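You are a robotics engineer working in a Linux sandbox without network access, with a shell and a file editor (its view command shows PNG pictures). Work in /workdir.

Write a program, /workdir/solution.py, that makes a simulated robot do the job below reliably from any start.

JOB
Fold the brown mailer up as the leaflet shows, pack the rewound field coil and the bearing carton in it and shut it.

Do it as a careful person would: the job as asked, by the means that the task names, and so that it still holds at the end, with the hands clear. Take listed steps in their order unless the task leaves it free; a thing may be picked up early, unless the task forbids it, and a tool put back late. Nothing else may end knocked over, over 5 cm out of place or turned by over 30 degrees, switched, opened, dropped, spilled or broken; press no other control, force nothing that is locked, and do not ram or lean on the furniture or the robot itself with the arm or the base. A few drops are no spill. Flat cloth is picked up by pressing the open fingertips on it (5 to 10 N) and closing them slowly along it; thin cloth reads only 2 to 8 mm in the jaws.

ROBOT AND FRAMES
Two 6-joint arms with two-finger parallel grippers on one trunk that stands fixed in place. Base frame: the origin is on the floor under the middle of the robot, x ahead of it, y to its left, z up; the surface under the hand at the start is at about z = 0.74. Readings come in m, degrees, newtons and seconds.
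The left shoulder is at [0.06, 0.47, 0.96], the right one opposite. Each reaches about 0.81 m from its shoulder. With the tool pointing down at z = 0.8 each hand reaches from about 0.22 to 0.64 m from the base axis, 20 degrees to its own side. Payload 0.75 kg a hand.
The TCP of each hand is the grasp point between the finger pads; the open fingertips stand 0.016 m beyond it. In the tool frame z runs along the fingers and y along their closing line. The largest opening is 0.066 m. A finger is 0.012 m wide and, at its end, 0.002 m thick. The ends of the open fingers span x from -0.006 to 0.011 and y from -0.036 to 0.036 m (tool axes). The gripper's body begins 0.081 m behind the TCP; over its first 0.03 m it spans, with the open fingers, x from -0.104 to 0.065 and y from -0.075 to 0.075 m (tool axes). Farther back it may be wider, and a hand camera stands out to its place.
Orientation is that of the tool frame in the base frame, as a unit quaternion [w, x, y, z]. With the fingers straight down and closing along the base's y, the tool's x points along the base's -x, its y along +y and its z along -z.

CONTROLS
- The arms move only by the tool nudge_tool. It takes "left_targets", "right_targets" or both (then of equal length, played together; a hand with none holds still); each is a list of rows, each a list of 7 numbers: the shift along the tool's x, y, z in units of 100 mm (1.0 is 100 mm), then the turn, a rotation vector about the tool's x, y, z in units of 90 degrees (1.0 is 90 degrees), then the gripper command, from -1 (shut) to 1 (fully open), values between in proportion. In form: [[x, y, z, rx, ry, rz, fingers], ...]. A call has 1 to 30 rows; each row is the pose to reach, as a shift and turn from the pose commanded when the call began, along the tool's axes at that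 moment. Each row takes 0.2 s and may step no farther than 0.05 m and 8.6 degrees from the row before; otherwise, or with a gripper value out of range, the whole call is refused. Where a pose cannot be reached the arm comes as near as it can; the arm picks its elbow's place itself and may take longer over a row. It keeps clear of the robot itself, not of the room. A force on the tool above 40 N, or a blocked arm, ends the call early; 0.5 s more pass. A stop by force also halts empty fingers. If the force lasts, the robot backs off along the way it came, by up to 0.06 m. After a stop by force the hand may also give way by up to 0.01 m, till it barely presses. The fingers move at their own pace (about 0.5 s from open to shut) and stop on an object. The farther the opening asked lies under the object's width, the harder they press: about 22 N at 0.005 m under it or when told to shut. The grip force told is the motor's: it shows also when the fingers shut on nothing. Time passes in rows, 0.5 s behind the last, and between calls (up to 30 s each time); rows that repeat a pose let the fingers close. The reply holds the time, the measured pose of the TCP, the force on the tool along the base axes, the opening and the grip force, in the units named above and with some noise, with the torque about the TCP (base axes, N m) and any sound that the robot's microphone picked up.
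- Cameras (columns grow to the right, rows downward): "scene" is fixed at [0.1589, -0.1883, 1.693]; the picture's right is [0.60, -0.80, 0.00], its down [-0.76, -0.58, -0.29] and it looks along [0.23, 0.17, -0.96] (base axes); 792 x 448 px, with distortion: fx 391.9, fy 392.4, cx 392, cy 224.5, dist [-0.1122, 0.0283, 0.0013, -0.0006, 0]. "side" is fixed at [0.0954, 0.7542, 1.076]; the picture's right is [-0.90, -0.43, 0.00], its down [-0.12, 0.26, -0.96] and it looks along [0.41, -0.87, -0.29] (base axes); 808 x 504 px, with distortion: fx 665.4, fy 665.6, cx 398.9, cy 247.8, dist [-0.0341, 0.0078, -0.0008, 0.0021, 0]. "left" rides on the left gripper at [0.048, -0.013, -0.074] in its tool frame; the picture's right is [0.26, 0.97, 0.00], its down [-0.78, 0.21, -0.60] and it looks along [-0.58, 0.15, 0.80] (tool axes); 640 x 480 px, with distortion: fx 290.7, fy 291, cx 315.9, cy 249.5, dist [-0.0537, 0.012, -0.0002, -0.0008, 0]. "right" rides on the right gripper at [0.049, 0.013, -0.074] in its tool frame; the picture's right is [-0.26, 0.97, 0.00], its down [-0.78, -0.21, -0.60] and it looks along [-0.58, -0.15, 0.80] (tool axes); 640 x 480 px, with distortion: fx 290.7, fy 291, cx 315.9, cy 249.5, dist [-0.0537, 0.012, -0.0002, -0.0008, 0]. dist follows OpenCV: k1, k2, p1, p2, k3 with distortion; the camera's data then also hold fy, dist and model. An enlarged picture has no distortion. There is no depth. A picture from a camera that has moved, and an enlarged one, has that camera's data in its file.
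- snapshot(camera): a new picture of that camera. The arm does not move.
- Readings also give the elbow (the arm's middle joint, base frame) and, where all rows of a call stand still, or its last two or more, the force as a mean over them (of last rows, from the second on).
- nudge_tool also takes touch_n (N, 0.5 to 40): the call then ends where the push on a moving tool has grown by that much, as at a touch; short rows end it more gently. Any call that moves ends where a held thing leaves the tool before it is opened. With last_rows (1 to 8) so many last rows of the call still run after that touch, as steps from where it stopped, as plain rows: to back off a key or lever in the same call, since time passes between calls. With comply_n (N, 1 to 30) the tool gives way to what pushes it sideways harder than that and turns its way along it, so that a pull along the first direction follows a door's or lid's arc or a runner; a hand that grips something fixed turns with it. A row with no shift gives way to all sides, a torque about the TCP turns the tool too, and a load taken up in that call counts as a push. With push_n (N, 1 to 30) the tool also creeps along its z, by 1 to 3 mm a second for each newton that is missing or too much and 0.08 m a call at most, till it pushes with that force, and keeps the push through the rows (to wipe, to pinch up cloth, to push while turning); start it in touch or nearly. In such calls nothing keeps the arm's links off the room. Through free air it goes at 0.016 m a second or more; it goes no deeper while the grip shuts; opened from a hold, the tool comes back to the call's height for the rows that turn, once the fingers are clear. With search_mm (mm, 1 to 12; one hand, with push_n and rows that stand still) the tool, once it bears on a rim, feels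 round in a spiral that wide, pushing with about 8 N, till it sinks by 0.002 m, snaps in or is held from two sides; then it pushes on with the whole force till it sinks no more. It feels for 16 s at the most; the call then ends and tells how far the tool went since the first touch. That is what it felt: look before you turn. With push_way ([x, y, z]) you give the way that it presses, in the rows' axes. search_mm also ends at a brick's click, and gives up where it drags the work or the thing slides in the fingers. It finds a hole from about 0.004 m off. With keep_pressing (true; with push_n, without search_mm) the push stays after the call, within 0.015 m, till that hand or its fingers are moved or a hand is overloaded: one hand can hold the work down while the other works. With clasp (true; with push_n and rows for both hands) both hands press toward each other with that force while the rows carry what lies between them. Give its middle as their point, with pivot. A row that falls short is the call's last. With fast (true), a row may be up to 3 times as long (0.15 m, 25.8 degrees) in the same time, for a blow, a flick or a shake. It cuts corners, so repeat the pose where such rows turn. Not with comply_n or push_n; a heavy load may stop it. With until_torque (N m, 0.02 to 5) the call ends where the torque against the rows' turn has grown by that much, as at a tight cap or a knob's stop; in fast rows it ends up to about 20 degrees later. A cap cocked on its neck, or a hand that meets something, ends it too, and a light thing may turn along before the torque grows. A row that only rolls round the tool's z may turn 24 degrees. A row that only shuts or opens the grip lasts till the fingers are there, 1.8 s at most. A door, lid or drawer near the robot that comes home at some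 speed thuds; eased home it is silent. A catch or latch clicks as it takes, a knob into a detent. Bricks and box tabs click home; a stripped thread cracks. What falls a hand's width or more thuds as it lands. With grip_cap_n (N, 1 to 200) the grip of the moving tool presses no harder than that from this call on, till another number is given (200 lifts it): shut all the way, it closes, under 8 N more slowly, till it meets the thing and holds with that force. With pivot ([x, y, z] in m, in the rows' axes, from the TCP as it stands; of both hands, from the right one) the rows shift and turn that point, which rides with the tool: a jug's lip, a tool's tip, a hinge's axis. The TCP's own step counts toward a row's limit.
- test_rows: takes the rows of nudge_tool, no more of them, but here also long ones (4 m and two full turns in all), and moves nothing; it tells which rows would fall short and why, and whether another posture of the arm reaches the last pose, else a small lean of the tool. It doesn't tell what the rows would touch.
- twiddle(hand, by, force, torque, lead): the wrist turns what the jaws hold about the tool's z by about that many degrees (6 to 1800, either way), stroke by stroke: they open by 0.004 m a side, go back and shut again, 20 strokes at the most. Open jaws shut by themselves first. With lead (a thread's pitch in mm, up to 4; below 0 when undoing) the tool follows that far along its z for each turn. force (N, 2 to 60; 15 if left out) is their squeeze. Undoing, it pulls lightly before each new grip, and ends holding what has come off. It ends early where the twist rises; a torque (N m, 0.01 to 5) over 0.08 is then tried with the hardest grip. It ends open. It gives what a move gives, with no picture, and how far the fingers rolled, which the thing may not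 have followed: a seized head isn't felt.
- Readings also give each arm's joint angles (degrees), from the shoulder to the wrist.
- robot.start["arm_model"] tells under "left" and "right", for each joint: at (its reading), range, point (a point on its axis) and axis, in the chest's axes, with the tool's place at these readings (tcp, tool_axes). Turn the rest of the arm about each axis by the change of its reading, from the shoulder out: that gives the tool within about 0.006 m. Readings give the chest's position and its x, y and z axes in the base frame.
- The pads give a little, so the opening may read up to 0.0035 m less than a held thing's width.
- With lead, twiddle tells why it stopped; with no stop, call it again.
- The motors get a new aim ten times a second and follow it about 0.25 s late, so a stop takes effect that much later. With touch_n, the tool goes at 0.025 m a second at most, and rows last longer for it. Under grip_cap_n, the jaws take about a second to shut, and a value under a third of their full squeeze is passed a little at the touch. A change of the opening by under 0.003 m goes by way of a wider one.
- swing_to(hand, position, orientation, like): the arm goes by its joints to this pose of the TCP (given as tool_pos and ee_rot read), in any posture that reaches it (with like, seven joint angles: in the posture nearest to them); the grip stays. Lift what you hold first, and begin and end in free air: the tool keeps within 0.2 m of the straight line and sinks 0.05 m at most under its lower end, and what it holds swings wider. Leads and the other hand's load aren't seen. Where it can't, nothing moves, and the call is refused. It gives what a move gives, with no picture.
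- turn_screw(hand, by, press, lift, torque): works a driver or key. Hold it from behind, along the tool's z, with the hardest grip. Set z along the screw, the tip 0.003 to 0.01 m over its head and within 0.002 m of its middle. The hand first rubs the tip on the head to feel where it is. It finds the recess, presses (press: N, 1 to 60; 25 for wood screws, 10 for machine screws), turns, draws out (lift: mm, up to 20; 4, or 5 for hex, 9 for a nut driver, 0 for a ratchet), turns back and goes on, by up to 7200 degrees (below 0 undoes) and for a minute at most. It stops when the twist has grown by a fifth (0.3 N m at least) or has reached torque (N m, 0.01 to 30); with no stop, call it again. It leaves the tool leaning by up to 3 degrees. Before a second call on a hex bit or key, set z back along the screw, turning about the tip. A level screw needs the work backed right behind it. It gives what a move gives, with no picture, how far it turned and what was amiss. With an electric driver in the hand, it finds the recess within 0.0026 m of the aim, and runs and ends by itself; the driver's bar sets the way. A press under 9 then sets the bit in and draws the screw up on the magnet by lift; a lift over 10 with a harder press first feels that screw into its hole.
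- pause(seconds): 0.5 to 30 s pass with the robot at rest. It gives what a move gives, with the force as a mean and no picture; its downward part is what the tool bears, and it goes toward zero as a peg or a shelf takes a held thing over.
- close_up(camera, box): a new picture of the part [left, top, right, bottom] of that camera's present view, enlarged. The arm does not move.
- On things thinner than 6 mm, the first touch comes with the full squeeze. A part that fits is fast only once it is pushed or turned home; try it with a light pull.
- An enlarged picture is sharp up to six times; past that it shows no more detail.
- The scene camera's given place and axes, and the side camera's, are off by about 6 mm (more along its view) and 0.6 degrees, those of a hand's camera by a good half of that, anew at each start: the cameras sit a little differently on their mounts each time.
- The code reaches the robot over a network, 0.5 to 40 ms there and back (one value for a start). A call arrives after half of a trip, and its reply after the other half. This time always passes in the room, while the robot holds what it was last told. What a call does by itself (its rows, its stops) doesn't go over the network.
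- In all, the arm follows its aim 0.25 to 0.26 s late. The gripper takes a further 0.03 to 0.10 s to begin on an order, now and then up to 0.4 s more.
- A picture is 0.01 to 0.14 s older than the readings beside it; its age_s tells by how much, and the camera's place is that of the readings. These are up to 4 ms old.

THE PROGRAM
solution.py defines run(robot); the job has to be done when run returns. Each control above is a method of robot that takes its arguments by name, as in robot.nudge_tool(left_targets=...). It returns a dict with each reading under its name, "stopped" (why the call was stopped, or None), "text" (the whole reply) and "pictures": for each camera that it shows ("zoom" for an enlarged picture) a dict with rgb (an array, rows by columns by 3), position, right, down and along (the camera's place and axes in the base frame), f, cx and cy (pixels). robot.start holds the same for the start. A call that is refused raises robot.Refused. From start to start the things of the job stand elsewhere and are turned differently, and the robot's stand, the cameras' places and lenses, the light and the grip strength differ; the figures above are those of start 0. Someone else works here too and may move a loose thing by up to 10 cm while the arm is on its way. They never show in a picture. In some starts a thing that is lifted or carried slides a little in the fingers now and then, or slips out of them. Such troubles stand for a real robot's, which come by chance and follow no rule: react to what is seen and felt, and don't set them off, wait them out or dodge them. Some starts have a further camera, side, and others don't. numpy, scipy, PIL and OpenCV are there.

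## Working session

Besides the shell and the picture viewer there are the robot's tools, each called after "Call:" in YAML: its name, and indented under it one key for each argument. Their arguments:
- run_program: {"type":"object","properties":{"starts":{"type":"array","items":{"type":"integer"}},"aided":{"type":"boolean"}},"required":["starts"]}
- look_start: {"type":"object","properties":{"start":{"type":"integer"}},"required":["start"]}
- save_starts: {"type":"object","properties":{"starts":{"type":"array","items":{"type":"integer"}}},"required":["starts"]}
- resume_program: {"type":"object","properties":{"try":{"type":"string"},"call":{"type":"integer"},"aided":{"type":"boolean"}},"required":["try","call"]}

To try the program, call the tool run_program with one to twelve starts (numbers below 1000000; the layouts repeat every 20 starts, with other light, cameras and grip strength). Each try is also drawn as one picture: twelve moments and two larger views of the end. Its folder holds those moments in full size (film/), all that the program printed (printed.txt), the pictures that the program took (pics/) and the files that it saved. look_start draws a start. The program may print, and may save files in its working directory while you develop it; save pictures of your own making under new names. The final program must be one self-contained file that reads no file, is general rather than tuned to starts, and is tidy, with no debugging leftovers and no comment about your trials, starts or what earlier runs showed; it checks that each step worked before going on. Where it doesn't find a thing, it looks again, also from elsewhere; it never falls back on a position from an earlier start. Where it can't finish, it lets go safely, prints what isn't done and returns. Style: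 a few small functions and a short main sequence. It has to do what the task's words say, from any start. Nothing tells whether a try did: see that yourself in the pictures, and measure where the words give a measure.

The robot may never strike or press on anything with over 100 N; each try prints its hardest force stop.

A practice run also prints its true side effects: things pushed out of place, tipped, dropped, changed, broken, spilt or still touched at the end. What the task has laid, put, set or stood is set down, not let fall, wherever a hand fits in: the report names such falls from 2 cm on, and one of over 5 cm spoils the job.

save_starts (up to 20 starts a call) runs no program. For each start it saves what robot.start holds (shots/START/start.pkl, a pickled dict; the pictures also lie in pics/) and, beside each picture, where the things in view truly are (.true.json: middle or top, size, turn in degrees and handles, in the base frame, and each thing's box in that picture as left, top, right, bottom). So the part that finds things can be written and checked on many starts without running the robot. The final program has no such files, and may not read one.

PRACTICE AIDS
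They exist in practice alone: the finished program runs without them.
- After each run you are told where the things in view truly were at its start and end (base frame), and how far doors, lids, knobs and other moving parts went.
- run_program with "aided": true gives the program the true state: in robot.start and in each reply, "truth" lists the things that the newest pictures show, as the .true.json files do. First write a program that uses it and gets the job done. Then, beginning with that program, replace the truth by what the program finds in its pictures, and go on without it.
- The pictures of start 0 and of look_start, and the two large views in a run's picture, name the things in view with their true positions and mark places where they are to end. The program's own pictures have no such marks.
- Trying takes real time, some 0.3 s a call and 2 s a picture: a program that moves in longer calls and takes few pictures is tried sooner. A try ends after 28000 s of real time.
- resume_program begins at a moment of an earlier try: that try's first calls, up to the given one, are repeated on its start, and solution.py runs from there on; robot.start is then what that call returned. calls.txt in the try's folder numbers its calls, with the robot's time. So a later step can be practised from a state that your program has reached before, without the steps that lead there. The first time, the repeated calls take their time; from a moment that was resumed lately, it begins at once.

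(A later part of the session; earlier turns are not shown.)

Call:
run_program:
  starts: [1,2,3,4,8,12,14,16]
  aided: true

```text
start 1: the program ran to its end; ended at 659 s after 286 calls; force stops 0; side effects: none; picture: runs/049_start1/film.png
truly, at the start (base frame, m): brown mailer middle [0.311, 0.044, 0.741], turned -75.0 degrees; rewound field coil middle [0.356, -0.258, 0.748], turned 170.0 degrees; brown mailer inside top [0.315, 0.045, 0.743], turned -75.0 degrees; bearing carton middle [0.528, -0.261, 0.748], turned -93.0 degrees; brown mailer back wall middle [0.396, 0.067, 0.741], turned to -0.0 degrees (shut 90.0, open 0.0); brown mailer left back ear middle [0.365, 0.178, 0.741], turned to 0.0 degrees (shut 90.0, open 0.0); brown mailer left outer wall middle [0.279, 0.165, 0.741], turned to -0.0 degrees (shut 90.0, open 0.0); brown mailer front wall middle [0.226, 0.022, 0.741], turned to 0.0 degrees (shut 90.0, open 0.0); brown mailer right inner wall middle [0.361, -0.143, 0.741], turned to 0.0 degrees (shut 90.0, open 0.0); brown mailer right back ear middle [0.424, -0.044, 0.741], turned to 0.0 degrees (shut 90.0, open 0.0); brown mailer lid middle [0.479, 0.089, 0.741], turned to -0.0 degrees (shut 90.0, open 0.0); brown mailer right outer wall middle [0.343, -0.076, 0.741], turned to -0.0 degrees (shut 90.0, open 0.0); brown mailer left wall top middle [0.27, 0.199, 0.741], turned to 0.0 degrees (shut 90.0, open 0.0); brown mailer left front ear middle [0.197, 0.133, 0.741], turned to -0.0 degrees (shut 90.0, open 0.0); brown mailer left lid wing middle [0.453, 0.191, 0.741], turned to 0.0 degrees (shut 90.0, open 0.0); brown mailer right wall top middle [0.352, -0.11, 0.741], turned to 0.0 degrees (shut 90.0, open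 0.0)
truly, at the end (base frame, m): brown mailer middle [0.348, 0.045, 0.741], turned -90.0 degrees; rewound field coil middle [0.356, -0.258, 0.748], turned 170.0 degrees; brown mailer inside top [0.352, 0.045, 0.743], turned -90.0 degrees; bearing carton middle [0.528, -0.261, 0.748], turned -93.0 degrees; brown mailer left lid wing middle [0.439, 0.15, 0.855], turned to -0.4 degrees (shut 90.0, open 0.0); yellow pilot lamp middle [0.37, 0.351, 0.763], turned -90.0 degrees; red link plug middle [0.31, 0.349, 0.762], turned -90.0 degrees; brown mailer left inner wall middle [0.348, 0.239, 0.742], turned to 0.3 degrees (shut 90.0, open 0.0); brown mailer left wall top middle [0.348, 0.205, 0.742], turned to 0.2 degrees (shut 90.0, open 0.0); brown mailer right inner wall middle [0.348, -0.149, 0.742], turned to -0.1 degrees (shut 90.0, open 0.0); red pilot lamp middle [0.37, 0.395, 0.763], turned -90.0 degrees; brown mailer left front ear middle [0.31, 0.136, 0.776], turned to 88.2 degrees (shut 90.0, open 0.0); brown mailer left back ear middle [0.389, 0.136, 0.778], turned to 86.8 degrees (shut 90.0, open 0.0); blue link plug middle [0.31, 0.395, 0.762], turned -90.0 degrees; brown mailer left outer wall middle [0.348, 0.17, 0.742], turned to 0.0 degrees (shut 90.0, open 0.0); brown mailer right wall top middle [0.348, -0.115, 0.742], turned to 0.2 degrees (shut 90.0, open 0.0)
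truly, parts that move: brown mailer back wall turns from 90 (shut) to 0 (open) degrees: -0 at the start, -0.1 to 143.6 on the way, 72.9 at the end; brown mailer left back ear turns from 90 (shut) to 0 (open) degrees: 0 at the start, -16.2 to 146.5 on the way, 86.8 at the end; brown mailer left outer wall turns from 90 (shut) to 0 (open) degrees: -0 at the start, -0.1 to 2.5 on the way, 0 at the end; brown mailer front wall turns from 90 (shut) to 0 (open) degrees: 0 at the start, -0.1 to 146.9 on the way, 78.6 at the end; brown mailer right inner wall turns from 90 (shut) to 0 (open) degrees: 0 at the start, -0.1 to 0 on the way, -0.1 at the end; brown mailer right back ear turns from 90 (shut) to 0 (open) degrees: 0 at the start, -16.2 to 149.4 on the way, 88.8 at the end; brown mailer lid turns from 90 (shut) to 0 (open) degrees: -0 at the start, -0 to 1.7 on the way, 0.5 at the end; brown mailer right outer wall turns from 90 (shut) to 0 (open) degrees: -0 at the start, -0.1 to 0.6 on the way, 0 at the end
cal True [3.4 0.1] -0.11
FAIL could not fold the right ears in
last done: earsL moves: warm front front front front front back back earsL earsR earsR earsR earsR earsR

start 2: the program ran to its end; ended at 521 s after 254 calls; force stops 0; side effects: none; picture: runs/049_start2/film.png
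truly, at the start (base frame, m): brown mailer middle [0.35, 0.012, 0.741], turned -71.0 degrees; rewound field coil middle [0.318, -0.228, 0.748], turned -27.0 degrees; brown mailer inside top [0.353, 0.013, 0.743], turned -71.0 degrees; bearing carton middle [0.516, -0.27, 0.748], turned 117.0 degrees; brown mailer left outer wall middle [0.309, 0.13, 0.741], turned to -0.0 degrees (shut 90.0, open 0.0); brown mailer back wall middle [0.433, 0.04, 0.741], turned to -0.0 degrees (shut 90.0, open 0.0); brown mailer left back ear middle [0.395, 0.149, 0.741], turned to 0.0 degrees (shut 90.0, open 0.0); brown mailer left wall top middle [0.298, 0.163, 0.741], turned to 0.0 degrees (shut 90.0, open 0.0); brown mailer front wall middle [0.266, -0.016, 0.741], turned to 0.0 degrees (shut 90.0, open 0.0); brown mailer left front ear middle [0.231, 0.093, 0.741], turned to -0.0 degrees (shut 90.0, open 0.0); brown mailer right inner wall middle [0.412, -0.172, 0.741], turned to 0.0 degrees (shut 90.0, open 0.0); brown mailer left inner wall middle [0.287, 0.196, 0.741], turned to 0.0 degrees (shut 90.0, open 0.0); brown mailer right wall top middle [0.401, -0.139, 0.741], turned to 0.0 degrees (shut 90.0, open 0.0); brown mailer lid middle [0.515, 0.068, 0.741], turned to -0.0 degrees (shut 90.0, open 0.0); brown mailer left lid wing middle [0.481, 0.168, 0.741], turned to 0.0 degrees (shut 90.0, open 0.0); brown mailer right outer wall middle [0.39, -0.106, 0.741], turned to -0.0 degrees (shut 90.0, open 0.0)
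truly, at the end (base frame, m): brown mailer middle [0.34, 0.037, 0.741], turned -90.0 degrees; rewound field coil middle [0.321, -0.234, 0.748], turned -29.0 degrees; brown mailer inside top [0.344, 0.037, 0.743], turned -90.0 degrees; bearing carton middle [0.516, -0.27, 0.748], turned 117.0 degrees; brown mailer left lid wing middle [0.425, 0.143, 0.856], turned to -0.8 degrees (shut 90.0, open 0.0); yellow pilot lamp middle [0.37, 0.351, 0.763], turned -90.0 degrees; red link plug middle [0.31, 0.349, 0.762], turned -90.0 degrees; brown mailer left inner wall middle [0.339, 0.231, 0.742], turned to 0.4 degrees (shut 90.0, open 0.0); brown mailer right inner wall middle [0.34, -0.157, 0.742], turned to -0.1 degrees (shut 90.0, open 0.0); brown mailer left wall top middle [0.339, 0.197, 0.742], turned to 0.3 degrees (shut 90.0, open 0.0); brown mailer right lid wing middle [0.425, -0.068, 0.856], turned to 1.1 degrees (shut 90.0, open 0.0); red pilot lamp middle [0.37, 0.395, 0.763], turned -90.0 degrees; blue link plug middle [0.31, 0.395, 0.762], turned -90.0 degrees; brown mailer right wall top middle [0.34, -0.123, 0.742], turned to 0.3 degrees (shut 90.0, open 0.0); brown mailer left outer wall middle [0.339, 0.162, 0.742], turned to 0.0 degrees (shut 90.0, open 0.0); brown mailer left back ear middle [0.379, 0.127, 0.777], turned to 90.1 degrees (shut 90.0, open 0.0)
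truly, parts that move: brown mailer left outer wall turns from 90 (shut) to 0 (open) degrees: -0 at the start, -0.2 to 2.1 on the way, 0 at the end; brown mailer back wall turns from 90 (shut) to 0 (open) degrees: -0 at the start, -0.1 to 134.5 on the way, 75.7 at the end; brown mailer left back ear turns from 90 (shut) to 0 (open) degrees: 0 at the start, -19.1 to 151.8 on the way, 90.1 at the end; brown mailer left wall top turns from 90 (shut) to 0 (open) degrees: 0 at the start, -0.6 to 0.9 on the way, 0.3 at the end; brown mailer front wall turns from 90 (shut) to 0 (open) degrees: 0 at the start, 0 to 148.4 on the way, 78.6 at the end; brown mailer left front ear turns from 90 (shut) to 0 (open) degrees: -0 at the start, -34.1 to 155.4 on the way, 93 at the end; brown mailer right inner wall turns from 90 (shut) to 0 (open) degrees: 0 at the start, -0.1 to 0 on the way, -0.1 at the end; brown mailer left inner wall turns from 90 (shut) to 0 (open) degrees: 0 at the start, -0.1 to 0.6 on the way, 0.4 at the end
cal True [ 4.6 -2.4] -0.65
FAIL could not fold the left ears in
last done: back moves: warm front front front front front front back back earsL earsL earsL earsL earsL

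start 3: the program ran to its end; ended at 134 s after 96 calls; force stops 0; side effects: none; picture: runs/049_start3/film.png
truly, at the start (base frame, m): brown mailer middle [0.322, 0.032, 0.741], turned -98.0 degrees; rewound field coil middle [0.31, -0.239, 0.748], turned 51.0 degrees; brown mailer inside top [0.326, 0.032, 0.743], turned -98.0 degrees; bearing carton middle [0.452, -0.216, 0.748], turned -142.0 degrees; brown mailer right inner wall middle [0.296, -0.16, 0.741], turned to 0.0 degrees (shut 90.0, open 0.0); brown mailer front wall middle [0.235, 0.044, 0.741], turned to 0.0 degrees (shut 90.0, open 0.0); brown mailer right wall top middle [0.301, -0.126, 0.741], turned to 0.0 degrees (shut 90.0, open 0.0); brown mailer left front ear middle [0.252, 0.158, 0.741], turned to -0.0 degrees (shut 90.0, open 0.0); brown mailer right outer wall middle [0.305, -0.092, 0.741], turned to -0.0 degrees (shut 90.0, open 0.0); brown mailer left outer wall middle [0.339, 0.156, 0.741], turned to -0.0 degrees (shut 90.0, open 0.0); brown mailer right back ear middle [0.393, -0.093, 0.741], turned to 0.0 degrees (shut 90.0, open 0.0); brown mailer left wall top middle [0.344, 0.191, 0.741], turned to 0.0 degrees (shut 90.0, open 0.0); brown mailer right front ear middle [0.221, -0.07, 0.741], turned to -0.0 degrees (shut 90.0, open 0.0); brown mailer back wall middle [0.41, 0.02, 0.741], turned to -0.0 degrees (shut 90.0, open 0.0); brown mailer left back ear middle [0.423, 0.135, 0.741], turned to 0.0 degrees (shut 90.0, open 0.0); brown mailer left inner wall middle [0.348, 0.225, 0.741], turned to 0.0 degrees (shut 90.0, open 0.0)
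truly, at the end (base frame, m): brown mailer middle [0.339, 0.046, 0.742], turned -94.0 degrees; rewound field coil middle [0.31, -0.239, 0.748], turned 51.0 degrees; brown mailer inside top [0.343, 0.046, 0.743], turned -94.0 degrees; bearing carton middle [0.452, -0.216, 0.748], turned -142.0 degrees; brown mailer left inner wall middle [0.352, 0.239, 0.742], turned to -0.0 degrees (shut 90.0, open 0.0); brown mailer left wall top middle [0.349, 0.205, 0.742], turned to 0.6 degrees (shut 90.0, open 0.0); brown mailer right inner wall middle [0.326, -0.148, 0.742], turned to -0.0 degrees (shut 90.0, open 0.0); brown mailer left outer wall middle [0.347, 0.171, 0.742], turned to 0.0 degrees (shut 90.0, open 0.0); yellow pilot lamp middle [0.32, 0.401, 0.763], turned -90.0 degrees; brown mailer right wall top middle [0.328, -0.114, 0.742], turned to 0.5 degrees (shut 90.0, open 0.0); red link plug middle [0.26, 0.399, 0.762], turned -90.0 degrees; brown mailer left front ear middle [0.26, 0.166, 0.742], turned to 0.0 degrees (shut 90.0, open 0.0); brown mailer left back ear middle [0.433, 0.155, 0.742], turned to 0.0 degrees (shut 90.0, open 0.0); red pilot lamp middle [0.32, 0.445, 0.763], turned -90.0 degrees; brown mailer right outer wall middle [0.33, -0.079, 0.742], turned to -0.0 degrees (shut 90.0, open 0.0); brown mailer right back ear middle [0.417, -0.075, 0.742], turned to 0.1 degrees (shut 90.0, open 0.0)
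truly, parts that move: brown mailer right inner wall turns from 90 (shut) to 0 (open) degrees: 0 at the start, 0 to 0 on the way, -0 at the end; brown mailer front wall turns from 90 (shut) to 0 (open) degrees: 0 at the start, 0 to 0.1 on the way, 0.1 at the end; brown mailer right wall top turns from 90 (shut) to 0 (open) degrees: 0 at the start, 0 to 0.5 on the way, 0.5 at the end; brown mailer left front ear turns from 90 (shut) to 0 (open) degrees: -0 at the start, -0 to -0 on the way, 0 at the end; brown mailer right outer wall turns from 90 (shut) to 0 (open) degrees: -0 at the start, -0.1 to -0 on the way, -0 at the end; brown mailer left outer wall turns from 90 (shut) to 0 (open) degrees: -0 at the start, -0.1 to 0.1 on the way, 0 at the end; brown mailer right back ear turns from 90 (shut) to 0 (open) degrees: 0 at the start, 0 to 0.1 on the way, 0.1 at the end; brown mailer left wall top turns from 90 (shut) to 0 (open) degrees: 0 at the start, 0 to 0.6 on the way, 0.6 at the end
cal True [-1.1 -0.2] -0.18
STOP 46 None ['left hand out of reach, approached as far as the arm can']
raise_front: a move ended early: row 1 (row 1: the arm would meet the robot's body; short by 0.005 m and 1.0 degrees)
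STOP 57 None ['left hand out of reach, approached as far as the arm can']
raise_front: a move ended early: row 2 (row 2: the arm would meet the robot's body; short by 0.004 m and 0.0 degrees)
STOP 69 None ['left hand out of reach, approached as far as the arm can']
raise_front: a move ended early: row 3 (row 3: the arm would meet the robot's body; short by 0.004 m and 0.0 degrees)
STOP 81 None ['left hand out of reach, approached as far as the arm can']
raise_front: a move ended early: row 1 (row 1: the arm would meet the robot's body; short by 0.015 m and 1.0 degrees)
STOP 90 None ['left hand out of reach, approached as far as the arm can']
raise_front: a move ended early: row 1 (row 1: the arm would meet the robot's body; short by 0.007 m and 1.0 degrees)
FAIL could not fold the front wall up
last done: warm moves: warm front front front front front front

start 4: the program ran to its end; ended at 116 s after 142 calls; force stops 0; side effects: none; picture: runs/049_start4/film.png
truly, at the start (base frame, m): brown mailer middle [0.412, 0.117, 0.741], turned -58.0 degrees; rewound field coil middle [0.37, -0.232, 0.748], turned -41.0 degrees; brown mailer inside top [0.416, 0.119, 0.743], turned -58.0 degrees; bearing carton middle [0.576, -0.221, 0.748], turned 27.0 degrees; brown mailer front wall middle [0.338, 0.07, 0.741], turned to 0.0 degrees (shut 90.0, open 0.0); brown mailer left front ear middle [0.278, 0.168, 0.741], turned to -0.0 degrees (shut 90.0, open 0.0); brown mailer left outer wall middle [0.346, 0.223, 0.741], turned to -0.0 degrees (shut 90.0, open 0.0); brown mailer right front ear middle [0.401, -0.026, 0.741], turned to -0.0 degrees (shut 90.0, open 0.0); brown mailer left wall top middle [0.327, 0.252, 0.741], turned to 0.0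 degrees (shut 90.0, open 0.0); brown mailer left inner wall middle [0.309, 0.281, 0.741], turned to 0.0 degrees (shut 90.0, open 0.0); brown mailer right outer wall middle [0.479, 0.012, 0.741], turned to -0.0 degrees (shut 90.0, open 0.0); brown mailer back wall middle [0.487, 0.164, 0.741], turned to -0.0 degrees (shut 90.0, open 0.0); brown mailer left back ear middle [0.424, 0.261, 0.741], turned to 0.0 degrees (shut 90.0, open 0.0); brown mailer right wall top middle [0.498, -0.018, 0.741], turned to 0.0 degrees (shut 90.0, open 0.0); brown mailer right back ear middle [0.547, 0.066, 0.741], turned to 0.0 degrees (shut 90.0, open 0.0); brown mailer right inner wall middle [0.516, -0.047, 0.741], turned to 0.0 degrees (shut 90.0, open 0.0)
truly, at the end (base frame, m): brown mailer middle [0.419, 0.12, 0.742], turned -60.0 degrees; rewound field coil middle [0.37, -0.232, 0.748], turned -41.0 degrees; brown mailer inside top [0.422, 0.122, 0.743], turned -60.0 degrees; bearing carton middle [0.576, -0.221, 0.748], turned 27.0 degrees; brown mailer left wall top middle [0.338, 0.259, 0.742], turned to -0.2 degrees (shut 90.0, open 0.0); brown mailer left inner wall middle [0.321, 0.288, 0.742], turned to -0.1 degrees (shut 90.0, open 0.0); brown mailer left outer wall middle [0.356, 0.228, 0.742], turned to 0.1 degrees (shut 90.0, open 0.0); brown mailer left back ear middle [0.436, 0.263, 0.742], turned to 0.3 degrees (shut 90.0, open 0.0); red link plug middle [0.36, 0.399, 0.762], turned -90.0 degrees; brown mailer left front ear middle [0.286, 0.176, 0.747], turned to 0.2 degrees (shut 90.0, open 0.0); yellow pilot lamp middle [0.42, 0.401, 0.763], turned -90.0 degrees; blue link plug middle [0.36, 0.445, 0.762], turned -90.0 degrees; brown mailer left lid wing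 middle [0.517, 0.299, 0.742], turned to 0.1 degrees (shut 90.0, open 0.0); red pilot lamp middle [0.42, 0.445, 0.763], turned -90.0 degrees; lamp block middle [0.39, 0.445, 0.747], turned -90.0 degrees; brown mailer back wall middle [0.495, 0.165, 0.742], turned to -0.1 degrees (shut 90.0, open 0.0)
truly, parts that move: brown mailer front wall turns from 90 (shut) to 0 (open) degrees: 0 at the start, 0 to 37 on the way, 11 at the end; brown mailer left front ear turns from 90 (shut) to 0 (open) degrees: -0 at the start, -0 to 0.2 on the way, 0.2 at the end; brown mailer left outer wall turns from 90 (shut) to 0 (open) degrees: -0 at the start, -0 to 0.4 on the way, 0.1 at the end; brown mailer right front ear turns from 90 (shut) to 0 (open) degrees: -0 at the start, -0 to -0 on the way, 0 at the end; brown mailer left wall top turns from 90 (shut) to 0 (open) degrees: 0 at the start, -0.2 to 0 on the way, -0.2 at the end; brown mailer left inner wall turns from 90 (shut) to 0 (open) degrees: 0 at the start, -0.1 to 0 on the way, -0.1 at the end; brown mailer right outer wall turns from 90 (shut) to 0 (open) degrees: -0 at the start, -0 to 0.8 on the way, 0.3 at the end; brown mailer back wall turns from 90 (shut) to 0 (open) degrees: -0 at the start, -0.1 to -0 on the way, -0.1 at the end
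cal True [0.7 1.6] 0.24
drag: a place is out of the right arm's reach
drag: a place is out of the right arm's reach
drag: a place is out of the right arm's reach
drag: a place is out of the right arm's reach
drag: a place is out of the right arm's reach
drag: a place is out of the right arm's reach
drag: a place is out of the right arm's reach
drag: a place is out of the right arm's reach
raise_front: a place is out of the right arm's reach
drag: a place is out of the right arm's reach
drag: a place is out of the right arm's reach
drag: a place is out of the right arm's reach
drag: a place is out of the right arm's reach
raise_front: a place is out of the right arm's reach
drag: a place is out of the right arm's reach
drag: a place is out of the right arm's reach
drag: a place is out of the right arm's reach
drag: a place is out of the right arm's reach
raise_front: a place is out of the right arm's reach
drag: a place is out of the right arm's reach
drag: a place is out of the right arm's reach
drag: a place is out of the right arm's reach
drag: a place is out of the right arm's reach
raise_front: a place is out of the right arm's reach
FAIL could not fold the front wall up
last done: warm moves: warm front front front front front front front front front front front front front front front front front front front front front front front front front

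start 8: the program ran to its end; ended at 121 s after 81 calls; force stops 0; side effects: none; picture: runs/049_start8/film.png
truly, at the start (base frame, m): brown mailer middle [0.327, -0.017, 0.741], turned -86.0 degrees; rewound field coil middle [0.544, -0.228, 0.748], turned -84.0 degrees; brown mailer inside top [0.331, -0.016, 0.743], turned -86.0 degrees; bearing carton middle [0.383, -0.321, 0.748], turned 1.0 degrees; brown mailer left outer wall middle [0.318, 0.108, 0.741], turned to -0.0 degrees (shut 90.0, open 0.0); brown mailer back wall middle [0.415, -0.011, 0.741], turned to -0.0 degrees (shut 90.0, open 0.0); brown mailer left back ear middle [0.405, 0.104, 0.741], turned to 0.0 degrees (shut 90.0, open 0.0); brown mailer left wall top middle [0.316, 0.143, 0.741], turned to 0.0 degrees (shut 90.0, open 0.0); brown mailer front wall middle [0.239, -0.022, 0.741], turned to -0.0 degrees (shut 90.0, open 0.0); brown mailer left front ear middle [0.232, 0.092, 0.741], turned to -0.0 degrees (shut 90.0, open 0.0); brown mailer left inner wall middle [0.314, 0.177, 0.741], turned to 0.0 degrees (shut 90.0, open 0.0); brown mailer left lid wing middle [0.494, 0.1, 0.741], turned to 0.0 degrees (shut 90.0, open 0.0); brown mailer lid middle [0.501, -0.005, 0.741], turned to -0.0 degrees (shut 90.0, open 0.0); brown mailer right inner wall middle [0.34, -0.21, 0.741], turned to 0.0 degrees (shut 90.0, open 0.0); brown mailer right back ear middle [0.421, -0.125, 0.741], turned to 0.0 degrees (shut 90.0, open 0.0); brown mailer right outer wall middle [0.335, -0.141, 0.741], turned to -0.0 degrees (shut 90.0, open 0.0)
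truly, at the end (base frame, m): brown mailer middle [0.337, 0.039, 0.742], turned -92.0 degrees; rewound field coil middle [0.544, -0.228, 0.748], turned -84.0 degrees; brown mailer inside top [0.341, 0.038, 0.743], turned -92.0 degrees; bearing carton middle [0.383, -0.321, 0.748], turned 1.0 degrees; red link plug middle [0.36, 0.299, 0.762], turned -90.0 degrees; blue link plug middle [0.36, 0.345, 0.762], turned -90.0 degrees; yellow pilot lamp middle [0.42, 0.301, 0.763], turned -90.0 degrees; brown mailer left inner wall middle [0.345, 0.233, 0.742], turned to -0.0 degrees (shut 90.0, open 0.0); red pilot lamp middle [0.42, 0.345, 0.763], turned -90.0 degrees; brown mailer left wall top middle [0.343, 0.198, 0.742], turned to 0.7 degrees (shut 90.0, open 0.0); lamp block middle [0.39, 0.345, 0.747], turned -90.0 degrees; brown mailer right inner wall middle [0.33, -0.155, 0.742], turned to -0.0 degrees (shut 90.0, open 0.0); yellow link plug middle [0.36, 0.391, 0.762], turned -90.0 degrees; brown mailer left outer wall middle [0.342, 0.164, 0.741], turned to -0.0 degrees (shut 90.0, open 0.0); green pilot lamp middle [0.42, 0.389, 0.763], turned -90.0 degrees; brown mailer right wall top middle [0.331, -0.121, 0.742], turned to 0.7 degrees (shut 90.0, open 0.0)
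truly, parts that move: brown mailer left outer wall turns from 90 (shut) to 0 (open) degrees: -0 at the start, -0 to -0 on the way, -0 at the end; brown mailer back wall turns from 90 (shut) to 0 (open) degrees: -0 at the start, -0 to -0 on the way, 0 at the end; brown mailer left back ear turns from 90 (shut) to 0 (open) degrees: 0 at the start, 0 to 0 on the way, 0 at the end; brown mailer left wall top turns from 90 (shut) to 0 (open) degrees: 0 at the start, 0 to 0.7 on the way, 0.7 at the end; brown mailer front wall turns from 90 (shut) to 0 (open) degrees: -0 at the start, -0 to 0.1 on the way, 0.1 at the end; brown mailer left front ear turns from 90 (shut) to 0 (open) degrees: -0 at the start, -0 to 0.6 on the way, 0.6 at the end; brown mailer left inner wall turns from 90 (shut) to 0 (open) degrees: 0 at the start, 0 to 0 on the way, -0 at the end; brown mailer left lid wing turns from 90 (shut) to 0 (open) degrees: 0 at the start, 0 to 0 on the way, 0 at the end
cal True [2.  0.2] 0.42
STOP 43 None ['left hand out of reach, approached as far as the arm can']
raise_front: a move ended early: row 5 (row 5: the arm would meet the robot's body; short by 0.003 m and 0.0 degrees)
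STOP 51 None ['left hand out of reach, approached as far as the arm can']
raise_front: a move ended early: row 5 (row 5: the arm would meet the robot's body; short by 0.006 m and 0.0 degrees)
STOP 59 None ['left hand out of reach, approached as far as the arm can']
raise_front: a move ended early: row 5 (row 5: the arm would meet the robot's body; short by 0.004 m and 0.0 degrees)
STOP 67 None ['left hand out of reach, approached as far as the arm can']
raise_front: a move ended early: row 5 (row 5: the arm would meet the robot's body; short by 0.003 m and 0.0 degrees)
STOP 75 None ['left hand out of reach, approached as far as the arm can']
raise_front: a move ended early: row 5 (row 5: the arm would meet the robot's body; short by 0.006 m and 0.0 degrees)
FAIL could not fold the front wall up
last done: warm moves: warm front front front front front front

start 12: the program ran to its end; ended at 128 s after 89 calls; force stops 0; side effects: none; picture: runs/049_start12/film.png
truly, at the start (base frame, m): brown mailer middle [0.325, 0.065, 0.741], turned -58.0 degrees; rewound field coil middle [0.327, -0.199, 0.748], turned -5.0 degrees; brown mailer inside top [0.329, 0.067, 0.743], turned -58.0 degrees; bearing carton middle [0.461, -0.206, 0.748], turned 80.0 degrees; brown mailer back wall middle [0.4, 0.112, 0.741], turned to -0.0 degrees (shut 90.0, open 0.0); brown mailer left outer wall middle [0.259, 0.171, 0.741], turned to -0.0 degrees (shut 90.0, open 0.0); brown mailer left back ear middle [0.337, 0.208, 0.741], turned to 0.0 degrees (shut 90.0, open 0.0); brown mailer front wall middle [0.251, 0.018, 0.741], turned to 0.0 degrees (shut 90.0, open 0.0); brown mailer left wall top middle [0.24, 0.2, 0.741], turned to 0.0 degrees (shut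 90.0, open 0.0); brown mailer left front ear middle [0.191, 0.116, 0.741], turned to -0.0 degrees (shut 90.0, open 0.0); brown mailer lid middle [0.473, 0.158, 0.741], turned to -0.0 degrees (shut 90.0, open 0.0); brown mailer right back ear middle [0.46, 0.014, 0.741], turned to 0.0 degrees (shut 90.0, open 0.0); brown mailer left lid wing middle [0.417, 0.247, 0.741], turned to 0.0 degrees (shut 90.0, open 0.0); brown mailer right outer wall middle [0.392, -0.041, 0.741], turned to -0.0 degrees (shut 90.0, open 0.0); brown mailer left inner wall middle [0.222, 0.229, 0.741], turned to 0.0 degrees (shut 90.0, open 0.0); brown mailer right front ear middle [0.313, -0.079, 0.741], turned to -0.0 degrees (shut 90.0, open 0.0)
truly, at the end (base frame, m): brown mailer middle [0.339, 0.041, 0.742], turned -90.0 degrees; rewound field coil middle [0.321, -0.216, 0.748], turned -4.0 degrees; brown mailer inside top [0.343, 0.041, 0.743], turned -90.0 degrees; bearing carton middle [0.461, -0.206, 0.748], turned 80.0 degrees; brown mailer left inner wall middle [0.34, 0.236, 0.742], turned to 0.0 degrees (shut 90.0, open 0.0); brown mailer left wall top middle [0.34, 0.201, 0.742], turned to 0.9 degrees (shut 90.0, open 0.0); brown mailer right inner wall middle [0.337, -0.153, 0.742], turned to -0.1 degrees (shut 90.0, open 0.0); brown mailer left outer wall middle [0.34, 0.166, 0.742], turned to 0.0 degrees (shut 90.0, open 0.0); yellow pilot lamp middle [0.32, 0.401, 0.763], turned -90.0 degrees; brown mailer right wall top middle [0.337, -0.118, 0.742], turned to 0.9 degrees (shut 90.0, open 0.0); brown mailer left back ear middle [0.426, 0.156, 0.742], turned to 0.2 degrees (shut 90.0, open 0.0); red link plug middle [0.26, 0.399, 0.762], turned -90.0 degrees; brown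 mailer left front ear middle [0.253, 0.157, 0.742], turned to 0.1 degrees (shut 90.0, open 0.0); brown mailer right outer wall middle [0.338, -0.084, 0.742], turned to 0.0 degrees (shut 90.0, open 0.0); red pilot lamp middle [0.32, 0.445, 0.763], turned -90.0 degrees; brown mailer right back ear middle [0.424, -0.074, 0.742], turned to 0.1 degrees (shut 90.0, open 0.0)
truly, parts that move: brown mailer back wall turns from 90 (shut) to 0 (open) degrees: -0 at the start, -0 to -0 on the way, -0 at the end; brown mailer left outer wall turns from 90 (shut) to 0 (open) degrees: -0 at the start, -0 to -0 on the way, 0 at the end; brown mailer left back ear turns from 90 (shut) to 0 (open) degrees: 0 at the start, 0 to 0.2 on the way, 0.2 at the end; brown mailer front wall turns from 90 (shut) to 0 (open) degrees: 0 at the start, 0 to 0.1 on the way, 0.1 at the end; brown mailer left wall top turns from 90 (shut) to 0 (open) degrees: 0 at the start, 0 to 0.9 on the way, 0.9 at the end; brown mailer left front ear turns from 90 (shut) to 0 (open) degrees: -0 at the start, -0 to 0.1 on the way, 0.1 at the end; brown mailer lid turns from 90 (shut) to 0 (open) degrees: -0 at the start, -0 to -0 on the way, -0 at the end; brown mailer right back ear turns from 90 (shut) to 0 (open) degrees: 0 at the start, 0 to 0.1 on the way, 0.1 at the end
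cal True [4.4 3.5] 0.76
STOP 45 None ['left hand out of reach, approached as far as the arm can']
raise_front: a move ended early: row 1 (row 1: the arm would meet the robot's body; short by 0.006 m and 1.0 degrees)
STOP 54 None ['left hand out of reach, approached as far as the arm can']
raise_front: a move ended early: row 1 (row 1: the arm would meet the robot's body; short by 0.009 m and 1.0 degrees)
STOP 65 None ['left hand out of reach, approached as far as the arm can']
raise_front: a move ended early: row 1 (row 1: the arm would meet the robot's body; short by 0.014 m and 2.0 degrees)
STOP 74 None ['left hand out of reach, approached as far as the arm can']
raise_front: a move ended early: row 1 (row 1: the arm would meet the robot's body; short by 0.009 m and 1.0 degrees)
STOP 83 None ['left hand out of reach, approached as far as the arm can']
raise_front: a move ended early: row 1 (row 1: the arm would meet the robot's body; short by 0.007 m and 1.0 degrees)
FAIL could not fold the front wall up
last done: warm moves: warm front front front front front front

start 14: the program ran to its end; ended at 151 s after 98 calls; force stops 0; side effects: none; picture: runs/049_start14/film.png
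truly, at the start (base frame, m): brown mailer middle [0.341, 0.061, 0.741], turned -69.0 degrees; rewound field coil middle [0.521, -0.225, 0.748], turned -3.0 degrees; brown mailer inside top [0.345, 0.062, 0.743], turned -69.0 degrees; bearing carton middle [0.347, -0.245, 0.748], turned -27.0 degrees; brown mailer left outer wall middle [0.295, 0.177, 0.741], turned to -0.0 degrees (shut 90.0, open 0.0); brown mailer back wall middle [0.423, 0.093, 0.741], turned to -0.0 degrees (shut 90.0, open 0.0); brown mailer left back ear middle [0.38, 0.199, 0.741], turned to 0.0 degrees (shut 90.0, open 0.0); brown mailer left wall top middle [0.283, 0.21, 0.741], turned to 0.0 degrees (shut 90.0, open 0.0); brown mailer front wall middle [0.259, 0.029, 0.741], turned to 0.0 degrees (shut 90.0, open 0.0); brown mailer left front ear middle [0.218, 0.136, 0.741], turned to -0.0 degrees (shut 90.0, open 0.0); brown mailer right front ear middle [0.302, -0.078, 0.741], turned to -0.0 degrees (shut 90.0, open 0.0); brown mailer left inner wall middle [0.27, 0.242, 0.741], turned to 0.0 degrees (shut 90.0, open 0.0); brown mailer right inner wall middle [0.411, -0.12, 0.741], turned to 0.0 degrees (shut 90.0, open 0.0); brown mailer right wall top middle [0.399, -0.088, 0.741], turned to 0.0 degrees (shut 90.0, open 0.0); brown mailer right outer wall middle [0.386, -0.056, 0.741], turned to -0.0 degrees (shut 90.0, open 0.0); brown mailer left lid wing middle [0.465, 0.222, 0.741], turned to 0.0 degrees (shut 90.0, open 0.0)
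truly, at the end (base frame, m): brown mailer middle [0.342, 0.04, 0.742], turned -89.0 degrees; rewound field coil middle [0.521, -0.225, 0.748], turned -3.0 degrees; brown mailer inside top [0.346, 0.04, 0.743], turned -89.0 degrees; bearing carton middle [0.347, -0.245, 0.748], turned -27.0 degrees; yellow pilot lamp middle [0.37, 0.351, 0.763], turned -90.0 degrees; red link plug middle [0.31, 0.349, 0.762], turned -90.0 degrees; brown mailer left inner wall middle [0.338, 0.234, 0.742], turned to -0.0 degrees (shut 90.0, open 0.0); brown mailer right inner wall middle [0.347, -0.154, 0.742], turned to -0.0 degrees (shut 90.0, open 0.0); brown mailer left wall top middle [0.339, 0.2, 0.742], turned to 0.7 degrees (shut 90.0, open 0.0); red pilot lamp middle [0.37, 0.395, 0.763], turned -90.0 degrees; blue link plug middle [0.31, 0.395, 0.762], turned -90.0 degrees; brown mailer right wall top middle [0.346, -0.119, 0.742], turned to 0.5 degrees (shut 90.0, open 0.0); brown mailer left outer wall middle [0.339, 0.165, 0.742], turned to 0.1 degrees (shut 90.0, open 0.0); lamp block middle [0.34, 0.395, 0.747], turned -90.0 degrees; brown mailer right outer wall middle [0.345, -0.085, 0.742], turned to 0.0 degrees (shut 90.0, open 0.0); brown mailer left back ear middle [0.426, 0.157, 0.742], turned to 0.1 degrees (shut 90.0, open 0.0)
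truly, parts that move: brown mailer left outer wall turns from 90 (shut) to 0 (open) degrees: -0 at the start, -0.1 to 0.1 on the way, 0.1 at the end; brown mailer back wall turns from 90 (shut) to 0 (open) degrees: -0 at the start, -0 to -0 on the way, -0 at the end; brown mailer left back ear turns from 90 (shut) to 0 (open) degrees: 0 at the start, 0 to 0.1 on the way, 0.1 at the end; brown mailer left wall top turns from 90 (shut) to 0 (open) degrees: 0 at the start, 0 to 0.8 on the way, 0.7 at the end; brown mailer front wall turns from 90 (shut) to 0 (open) degrees: 0 at the start, 0 to 0.1 on the way, 0.1 at the end; brown mailer left front ear turns from 90 (shut) to 0 (open) degrees: -0 at the start, -0 to 0.1 on the way, 0.1 at the end; brown mailer right front ear turns from 90 (shut) to 0 (open) degrees: -0 at the start, -0 to -0 on the way, 0 at the end; brown mailer left inner wall turns from 90 (shut) to 0 (open) degrees: 0 at the start, 0 to 0 on the way, -0 at the end
cal True [ 4.1 -3.3] -0.07
STOP 47 None ['left hand out of reach, approached as far as the arm can']
raise_front: a move ended early: row 1 (row 1: the arm would meet the robot's body; short by 0.021 m and 2.0 degrees)
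STOP 56 None ['left hand out of reach, approached as far as the arm can']
raise_front: a move ended early: row 1 (row 1: the arm would meet the robot's body; short by 0.006 m and 1.0 degrees)
STOP 68 None ['left hand out of reach, approached as far as the arm can']
raise_front: a move ended early: row 1 (row 1: the arm would meet the robot's body; short by 0.013 m and 1.0 degrees)
STOP 81 None ['left hand out of reach, approached as far as the arm can']
raise_front: a move ended early: row 1 (row 1: the arm would meet the robot's body; short by 0.022 m and 2.0 degrees)
STOP 92 None ['left hand out of reach, approached as far as the arm can']
raise_front: a move ended early: row 1 (row 1: the arm would meet the robot's body; short by 0.011 m and 1.0 degrees)
FAIL could not fold the front wall up
last done: warm moves: warm front front front front front front

start 16: the program ran to its end; ended at 658 s after 274 calls; force stops 0; side effects: none; picture: runs/049_start16/film.png
truly, at the start (base frame, m): brown mailer middle [0.361, 0.065, 0.741], turned -76.0 degrees; rewound field coil middle [0.349, -0.248, 0.748], turned -16.0 degrees; brown mailer inside top [0.365, 0.066, 0.743], turned -76.0 degrees; bearing carton middle [0.624, -0.226, 0.748], turned 38.0 degrees; brown mailer left back ear middle [0.416, 0.198, 0.741], turned to 0.0 degrees (shut 90.0, open 0.0); brown mailer left outer wall middle [0.33, 0.186, 0.741], turned to -0.0 degrees (shut 90.0, open 0.0); brown mailer back wall middle [0.447, 0.087, 0.741], turned to -0.0 degrees (shut 90.0, open 0.0); brown mailer left wall top middle [0.321, 0.22, 0.741], turned to 0.0 degrees (shut 90.0, open 0.0); brown mailer right inner wall middle [0.41, -0.123, 0.741], turned to 0.0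 degrees (shut 90.0, open 0.0); brown mailer left lid wing middle [0.504, 0.21, 0.741], turned to 0.0 degrees (shut 90.0, open 0.0); brown mailer left inner wall middle [0.313, 0.253, 0.741], turned to 0.0 degrees (shut 90.0, open 0.0); brown mailer right wall top middle [0.401, -0.09, 0.741], turned to 0.0 degrees (shut 90.0, open 0.0); brown mailer lid middle [0.53, 0.108, 0.741], turned to -0.0 degrees (shut 90.0, open 0.0); brown mailer left front ear middle [0.249, 0.155, 0.741], turned to -0.0 degrees (shut 90.0, open 0.0); brown mailer front wall middle [0.276, 0.043, 0.741], turned to 0.0 degrees (shut 90.0, open 0.0); brown mailer right outer wall middle [0.393, -0.056, 0.741], turned to -0.0 degrees (shut 90.0, open 0.0)
truly, at the end (base frame, m): brown mailer middle [0.344, 0.041, 0.741], turned -89.0 degrees; rewound field coil middle [0.349, -0.248, 0.748], turned -16.0 degrees; brown mailer inside top [0.348, 0.041, 0.743], turned -89.0 degrees; bearing carton middle [0.624, -0.226, 0.748], turned 38.0 degrees; brown mailer left lid wing middle [0.434, 0.147, 0.854], turned to 0.1 degrees (shut 90.0, open 0.0); yellow pilot lamp middle [0.37, 0.351, 0.763], turned -90.0 degrees; red link plug middle [0.31, 0.349, 0.762], turned -90.0 degrees; brown mailer left inner wall middle [0.342, 0.235, 0.742], turned to 0.3 degrees (shut 90.0, open 0.0); brown mailer left wall top middle [0.342, 0.201, 0.742], turned to 0.1 degrees (shut 90.0, open 0.0); brown mailer right inner wall middle [0.346, -0.153, 0.742], turned to -0.1 degrees (shut 90.0, open 0.0); red pilot lamp middle [0.37, 0.395, 0.763], turned -90.0 degrees; brown mailer left back ear middle [0.385, 0.132, 0.778], turned to 88.4 degrees (shut 90.0, open 0.0); blue link plug middle [0.31, 0.395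, 0.762], turned -90.0 degrees; brown mailer left outer wall middle [0.343, 0.166, 0.742], turned to 0.0 degrees (shut 90.0, open 0.0); brown mailer left front ear middle [0.305, 0.131, 0.776], turned to 88.8 degrees (shut 90.0, open 0.0); brown mailer right lid wing middle [0.437, -0.064, 0.854], turned to -1.0 degrees (shut 90.0, open 0.0)
truly, parts that move: brown mailer left back ear turns from 90 (shut) to 0 (open) degrees: 0 at the start, -18.6 to 149 on the way, 88.4 at the end; brown mailer left outer wall turns from 90 (shut) to 0 (open) degrees: -0 at the start, -0.1 to 1.9 on the way, 0 at the end; brown mailer back wall turns from 90 (shut) to 0 (open) degrees: -0 at the start, -0 to 141.1 on the way, 72.5 at the end; brown mailer left wall top turns from 90 (shut) to 0 (open) degrees: 0 at the start, -0.6 to 0.6 on the way, 0.1 at the end; brown mailer right inner wall turns from 90 (shut) to 0 (open) degrees: 0 at the start, -0.1 to 0 on the way, -0.1 at the end; brown mailer left lid wing turns from 90 (shut) to 0 (open) degrees: 0 at the start, 0 to 1.7 on the way, 0.1 at the end; brown mailer left inner wall turns from 90 (shut) to 0 (open) degrees: 0 at the start, 0 to 0.6 on the way, 0.3 at the end; brown mailer right wall top turns from 90 (shut) to 0 (open) degrees: 0 at the start, 0 to 0.6 on the way, 0.3 at the end
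cal True [-0.4  0.4] 0.2
FAIL could not fold the right ears in
last done: earsL moves: warm front front front back back earsL earsL earsR earsR earsR earsR earsR
```

```bash
cd /workdir; for s in 1 2 16; do grep "^-- look" runs/049_start$s/lines.txt | head -11 | cut -c9-120; echo; done; sed -n '/^-- look.*warm/,/^-- look.*back/p' runs/049_start2/lines.txt | cut -c1-150 | sed -n 1,46p
```

```text
31 warm (314,44,15) 
43 front (338,37,-1) B=1 lt=1 rt=1
57 front (379,30,-0) F=1 B=1
66 front (346,41,-1) F=1 B=1
82 front (351,40,-1) F=12 B=1
104 front (351,39,-1) F=87 B=1 lfe=-13 rfe=-13
129 back (353,44,-0) F=81 B=57 L=1 lfe=-13 lw=1 lt=1 rfe=-13 rw=1 ro=1
148 back (352,44,-1) F=79 B=84 L=1 lfe=-13 lbe=-4 lw=1 rfe=-13 rw=1
171 earsL (351,44,-0) F=79 B=77 L=1 lfe=88 lbe=87 rfe=-13 rw=1
194 earsR (351,44,-0) F=79 B=77 L=1 lfe=88 lbe=87 rfe=-13
217 earsR (351,44,-0) F=79 B=76 L=1 lfe=88 lbe=87 rfe=-13

31 warm (354,10,18) F=-1 B=-1
43 front (346,28,4) F=-1 B=1 lt=1
55 front (348,34,3) F=-1 B=1 lt=1
72 front (349,34,2) F=-1 B=1 lt=1
89 front (354,33,0) F=20 B=1 lt=1
99 front (340,41,-2) F=20 B=1 lt=1
122 front (340,39,-2) F=87 B=1 lfe=-17 lt=1
148 back (347,42,-1) F=76 B=58 L=1 lfe=-16 lw=1 lt=1 rw=1 ro=1
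167 back (345,42,-2) F=75 B=85 L=1 lfe=-16 lbe=-7 lw=1 rw=1
190 earsL (345,40,-0) F=73 B=76 lfe=-17 lbe=90 lw=-1 rw=1
206 earsL (345,37,-1) F=73 B=76 lfe=-17 lbe=90 lw=-1 rw=1

31 warm (361,65,15) B=-1
41 front (345,38,0) B=1
56 front (347,37,-0) F=14 B=1
76 front (347,35,-0) F=87 B=1 lfe=-14 rfe=-14
101 back (345,43,1) F=83 B=55 L=1 lfe=-14 lw=1 rfe=-14 rw=2
120 back (345,42,1) F=83 B=85 L=1 lfe=-14 lbe=-7 lw=1 rfe=-14 rw=2
143 earsL (344,40,1) F=83 B=77 L=1 lfe=-14 lbe=89 lw=1 rfe=-14 rw=1
159 earsL (344,39,1) F=79 B=77 L=1 lfe=89 lbe=89 rfe=-14 rw=1
182 earsR (344,39,1) F=78 B=76 L=1 lfe=89 lbe=88 rfe=-14 rw=-1
205 earsR (344,39,1) F=78 B=75 L=1 lfe=89 lbe=88 rfe=-14 rw=-1
228 earsR (344,40,1) F=78 B=75 lfe=89 lbe=88 rfe=-14 rw=-1

-- look 31 warm (354,10,18) F=-1 B=-1
== warm 31
32 t71 L6 tip(19,131,60.7) e(-0.6,1.0,-3.3) op0.0 R6 tip(21,-131,60.5) e(0.9,-0.8,-3.5) op0.0 | 
33 t72 L3 tip(20,130,12.2) e(0.3,0.2,0.2) op0.0 R3 tip(22,-129,11.0) e(1.7,0.9,-1.0) op0.0 | 
34 t73 L3 tip(20,133,5.3) e(-0.1,2.7,1.3) op0.0 R3 tip(21,-130,5.8) e(0.6,-0.3,1.8) op0.0 | 
35 t76 L11 tip(23,134,5.1) e(2.5,3.4,1.1) op0.0 R11 tip(17,-127,5.8) e(-3.3,3.1,1.8) op0.0 | lt=1 rt=1 at=(336,43,1,h-1,t0)
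36 t77 L2 tip(16,125,5.6) e(-4.1,-5.1,1.6) op0.0 R2 tip(26,-136,5.9) e(6.1,-5.5,1.9) op0.0 | at=(338,33,1,h3,t0)
37 t78 L2 tip(31,141,5.4) e(10.2,10.9,1.4) op0.0 R2 tip(3,-118,6.1) e(-16.6,11.7,2.1) op0.0 | at=(335,51,0,h-5,t0)
38 t79 L3 tip(3,113,5.6) e(-16.8,-17.2,1.6) op0.0 R3 tip(49,-152,6.0) e(28.5,-21.7,2.1) op0.0 | rt=0 at=(342,19,1,h9,t0)
39 t81 L5 tip(20,134,61.5) e(-0.1,3.5,-2.5) op0.0 R5 tip(15,-131,61.7) e(-4.8,-0.7,-2.3) op0.0 | at=(341,31,1,h4,t0)
40 t82 L5 tip(4,235,143.5) e(-1.0,1.9,-0.9) op65.7 R5 tip(19,-276,145.1) e(-3.3,-4.3,0.7) op65.6 | 
-- look 43 front (346,28,4) F=-1 B=1 lt=1
44 t84 L6 tip(19,132,60.7) e(-0.9,1.5,-3.3) op0.0 R6 tip(19,-130,65.0) e(-1.3,0.0,1.0) op0.0 | 
45 t85 L3 tip(21,129,11.5) e(0.7,-0.7,-0.5) op0.0 R3 tip(18,-131,12.9) e(-2.0,-1.2,0.9) op0.0 | 
46 t86 L3 tip(20,131,5.2) e(-0.1,1.0,1.2) op0.0 R3 tip(17,-133,5.7) e(-3.1,-3.0,1.7) op0.0 | at=(342,31,0,h4,t0)
47 t88 L4 tip(24,136,5.0) e(3.4,5.3,1.0) op0.0 R4 tip(17,-127,5.7) e(-2.6,2.7,1.7) op0.0 | rt=1 at=(336,47,1,h-2,t0)
48 t89 L2 tip(15,125,5.7) e(-4.4,-4.7,1.7) op0.0 R2 tip(29,-136,5.9) e(8.2,-6.2,1.9) op0.0 | at=(338,37,0,h2,t0)
49 t90 L2 tip(30,140,5.2) e(9.7,9.4,1.2) op0.0 R2 tip(9,-120,6.1) e(-11.0,9.8,2.0) op0.0 | at=(337,54,0,h-4,t0)
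50 t91 L2 tip(8,116,5.7) e(-11.6,-13.9,1.7) op0.0 R2 tip(39,-143,6.0) e(18.3,-12.9,2.0) op0.0 | at=(342,28,0,h6,t0)
51 t92 L5 tip(21,132,62.3) e(1.4,1.9,-1.7) op0.0 R5 tip(19,-128,59.3) e(-1.4,1.8,-4.7) op0.0 | rt=0 at=(343,36,1,h3,t0)
52 t94 L5 tip(5,228,144.2) e(0.3,-4.7,-0.2) op65.8 R5 tip(26,-272,143.7) e(3.8,0.1,-0.7) op66.0 | 
-- look 55 front (348,34,3) F=-1 B=1 lt=1
56 t96 L8 tip(-79,-1,52.6) e(1.8,-0.9,0.8) op65.8 | 
57 t98 L6 tip(-81,-0,6.4) e(0.3,-0.4,-1.4) op65.8 | 
58 t99 L2 tip(-81,2,4.5) e(-0.3,2.0,-3.3) op65.8 | 
59 t100 L2 tip(-81,3,5.0) e(-0.3,3.0,-2.8) op65.8 | 
60 t100 L2 tip(-82,0,6.5) e(-0.8,0.3,-1.3) op65.8 | 
61 t102 L3 tip(-82,1,2.3) e(-1.5,0.6,0.5) op65.7 | 
62 t107 L2 tip(-81,1,2.6) e(0.2,1.1,0.8) op61.1 | at=(342,36,0,h3,t0)
63 t108 L2 tip(-81,1,2.6) e(0.2,1.1,0.8) op60.9 | 
64 t109 L2 tip(-81,1,2.3) e(-1.9,0.8,1.3) op60.8 | 
65 t110 L1 tip(-80,1,6.1) e(-1.6,0.9,1.5) op60.1 | F=8
66 t113 L6 tip(-75,1,20.1) e(-4.3,0.5,-0.9) op54.8 | F=40 ro=1 at=(343,37,0,h2,t0)
67 t114 L2 tip(-70,2,25.3) e(2.7,2.0,2.3) op61.9 | F=15 ro=0 at=(344,36,1,h3,t0)
68 t115 L4 tip(-61,-0,102.9) e(-3.2,0.6,-0.2) op61.9 | 
69 t117 L8 tip(13,241,147.8) e(-0.2,2.6,3.4) op65.5 | 
-- look 72 front (349,34,2) F=-1 B=1 lt=1
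73 t119 L8 tip(-85,-2,53.2) e(-4.1,-2.1,1.4) op65.5 | 
74 t121 L6 tip(-79,0,9.7) e(1.6,0.5,1.9) op65.5 | 
75 t122 L2 tip(-80,0,8.6) e(0.6,0.3,0.8) op65.5 | 
76 t123 L3 tip(-81,2,2.5) e(-0.1,1.6,0.7) op65.6 | at=(344,36,0,h3,t0)
77 t129 L2 tip(-80,2,2.7) e(1.2,1.8,0.9) op60.9 | F=16 at=(344,36,0,h2,t0)
78 t130 L2 tip(-80,2,2.9) e(0.7,1.6,1.1) op58.2 | at=(344,36,1,h2,t0)
79 t132 L2 tip(-82,1,2.7) e(-0.8,1.2,0.9) op52.4 | at=(346,36,1,h2,t0)
80 t133 L2 tip(-82,1,2.7) e(-1.0,1.2,0.9) op52.1 | 
81 t134 L2 tip(-82,1,2.2) e(-7.6,1.1,0.8) op52.1 | F=15
```

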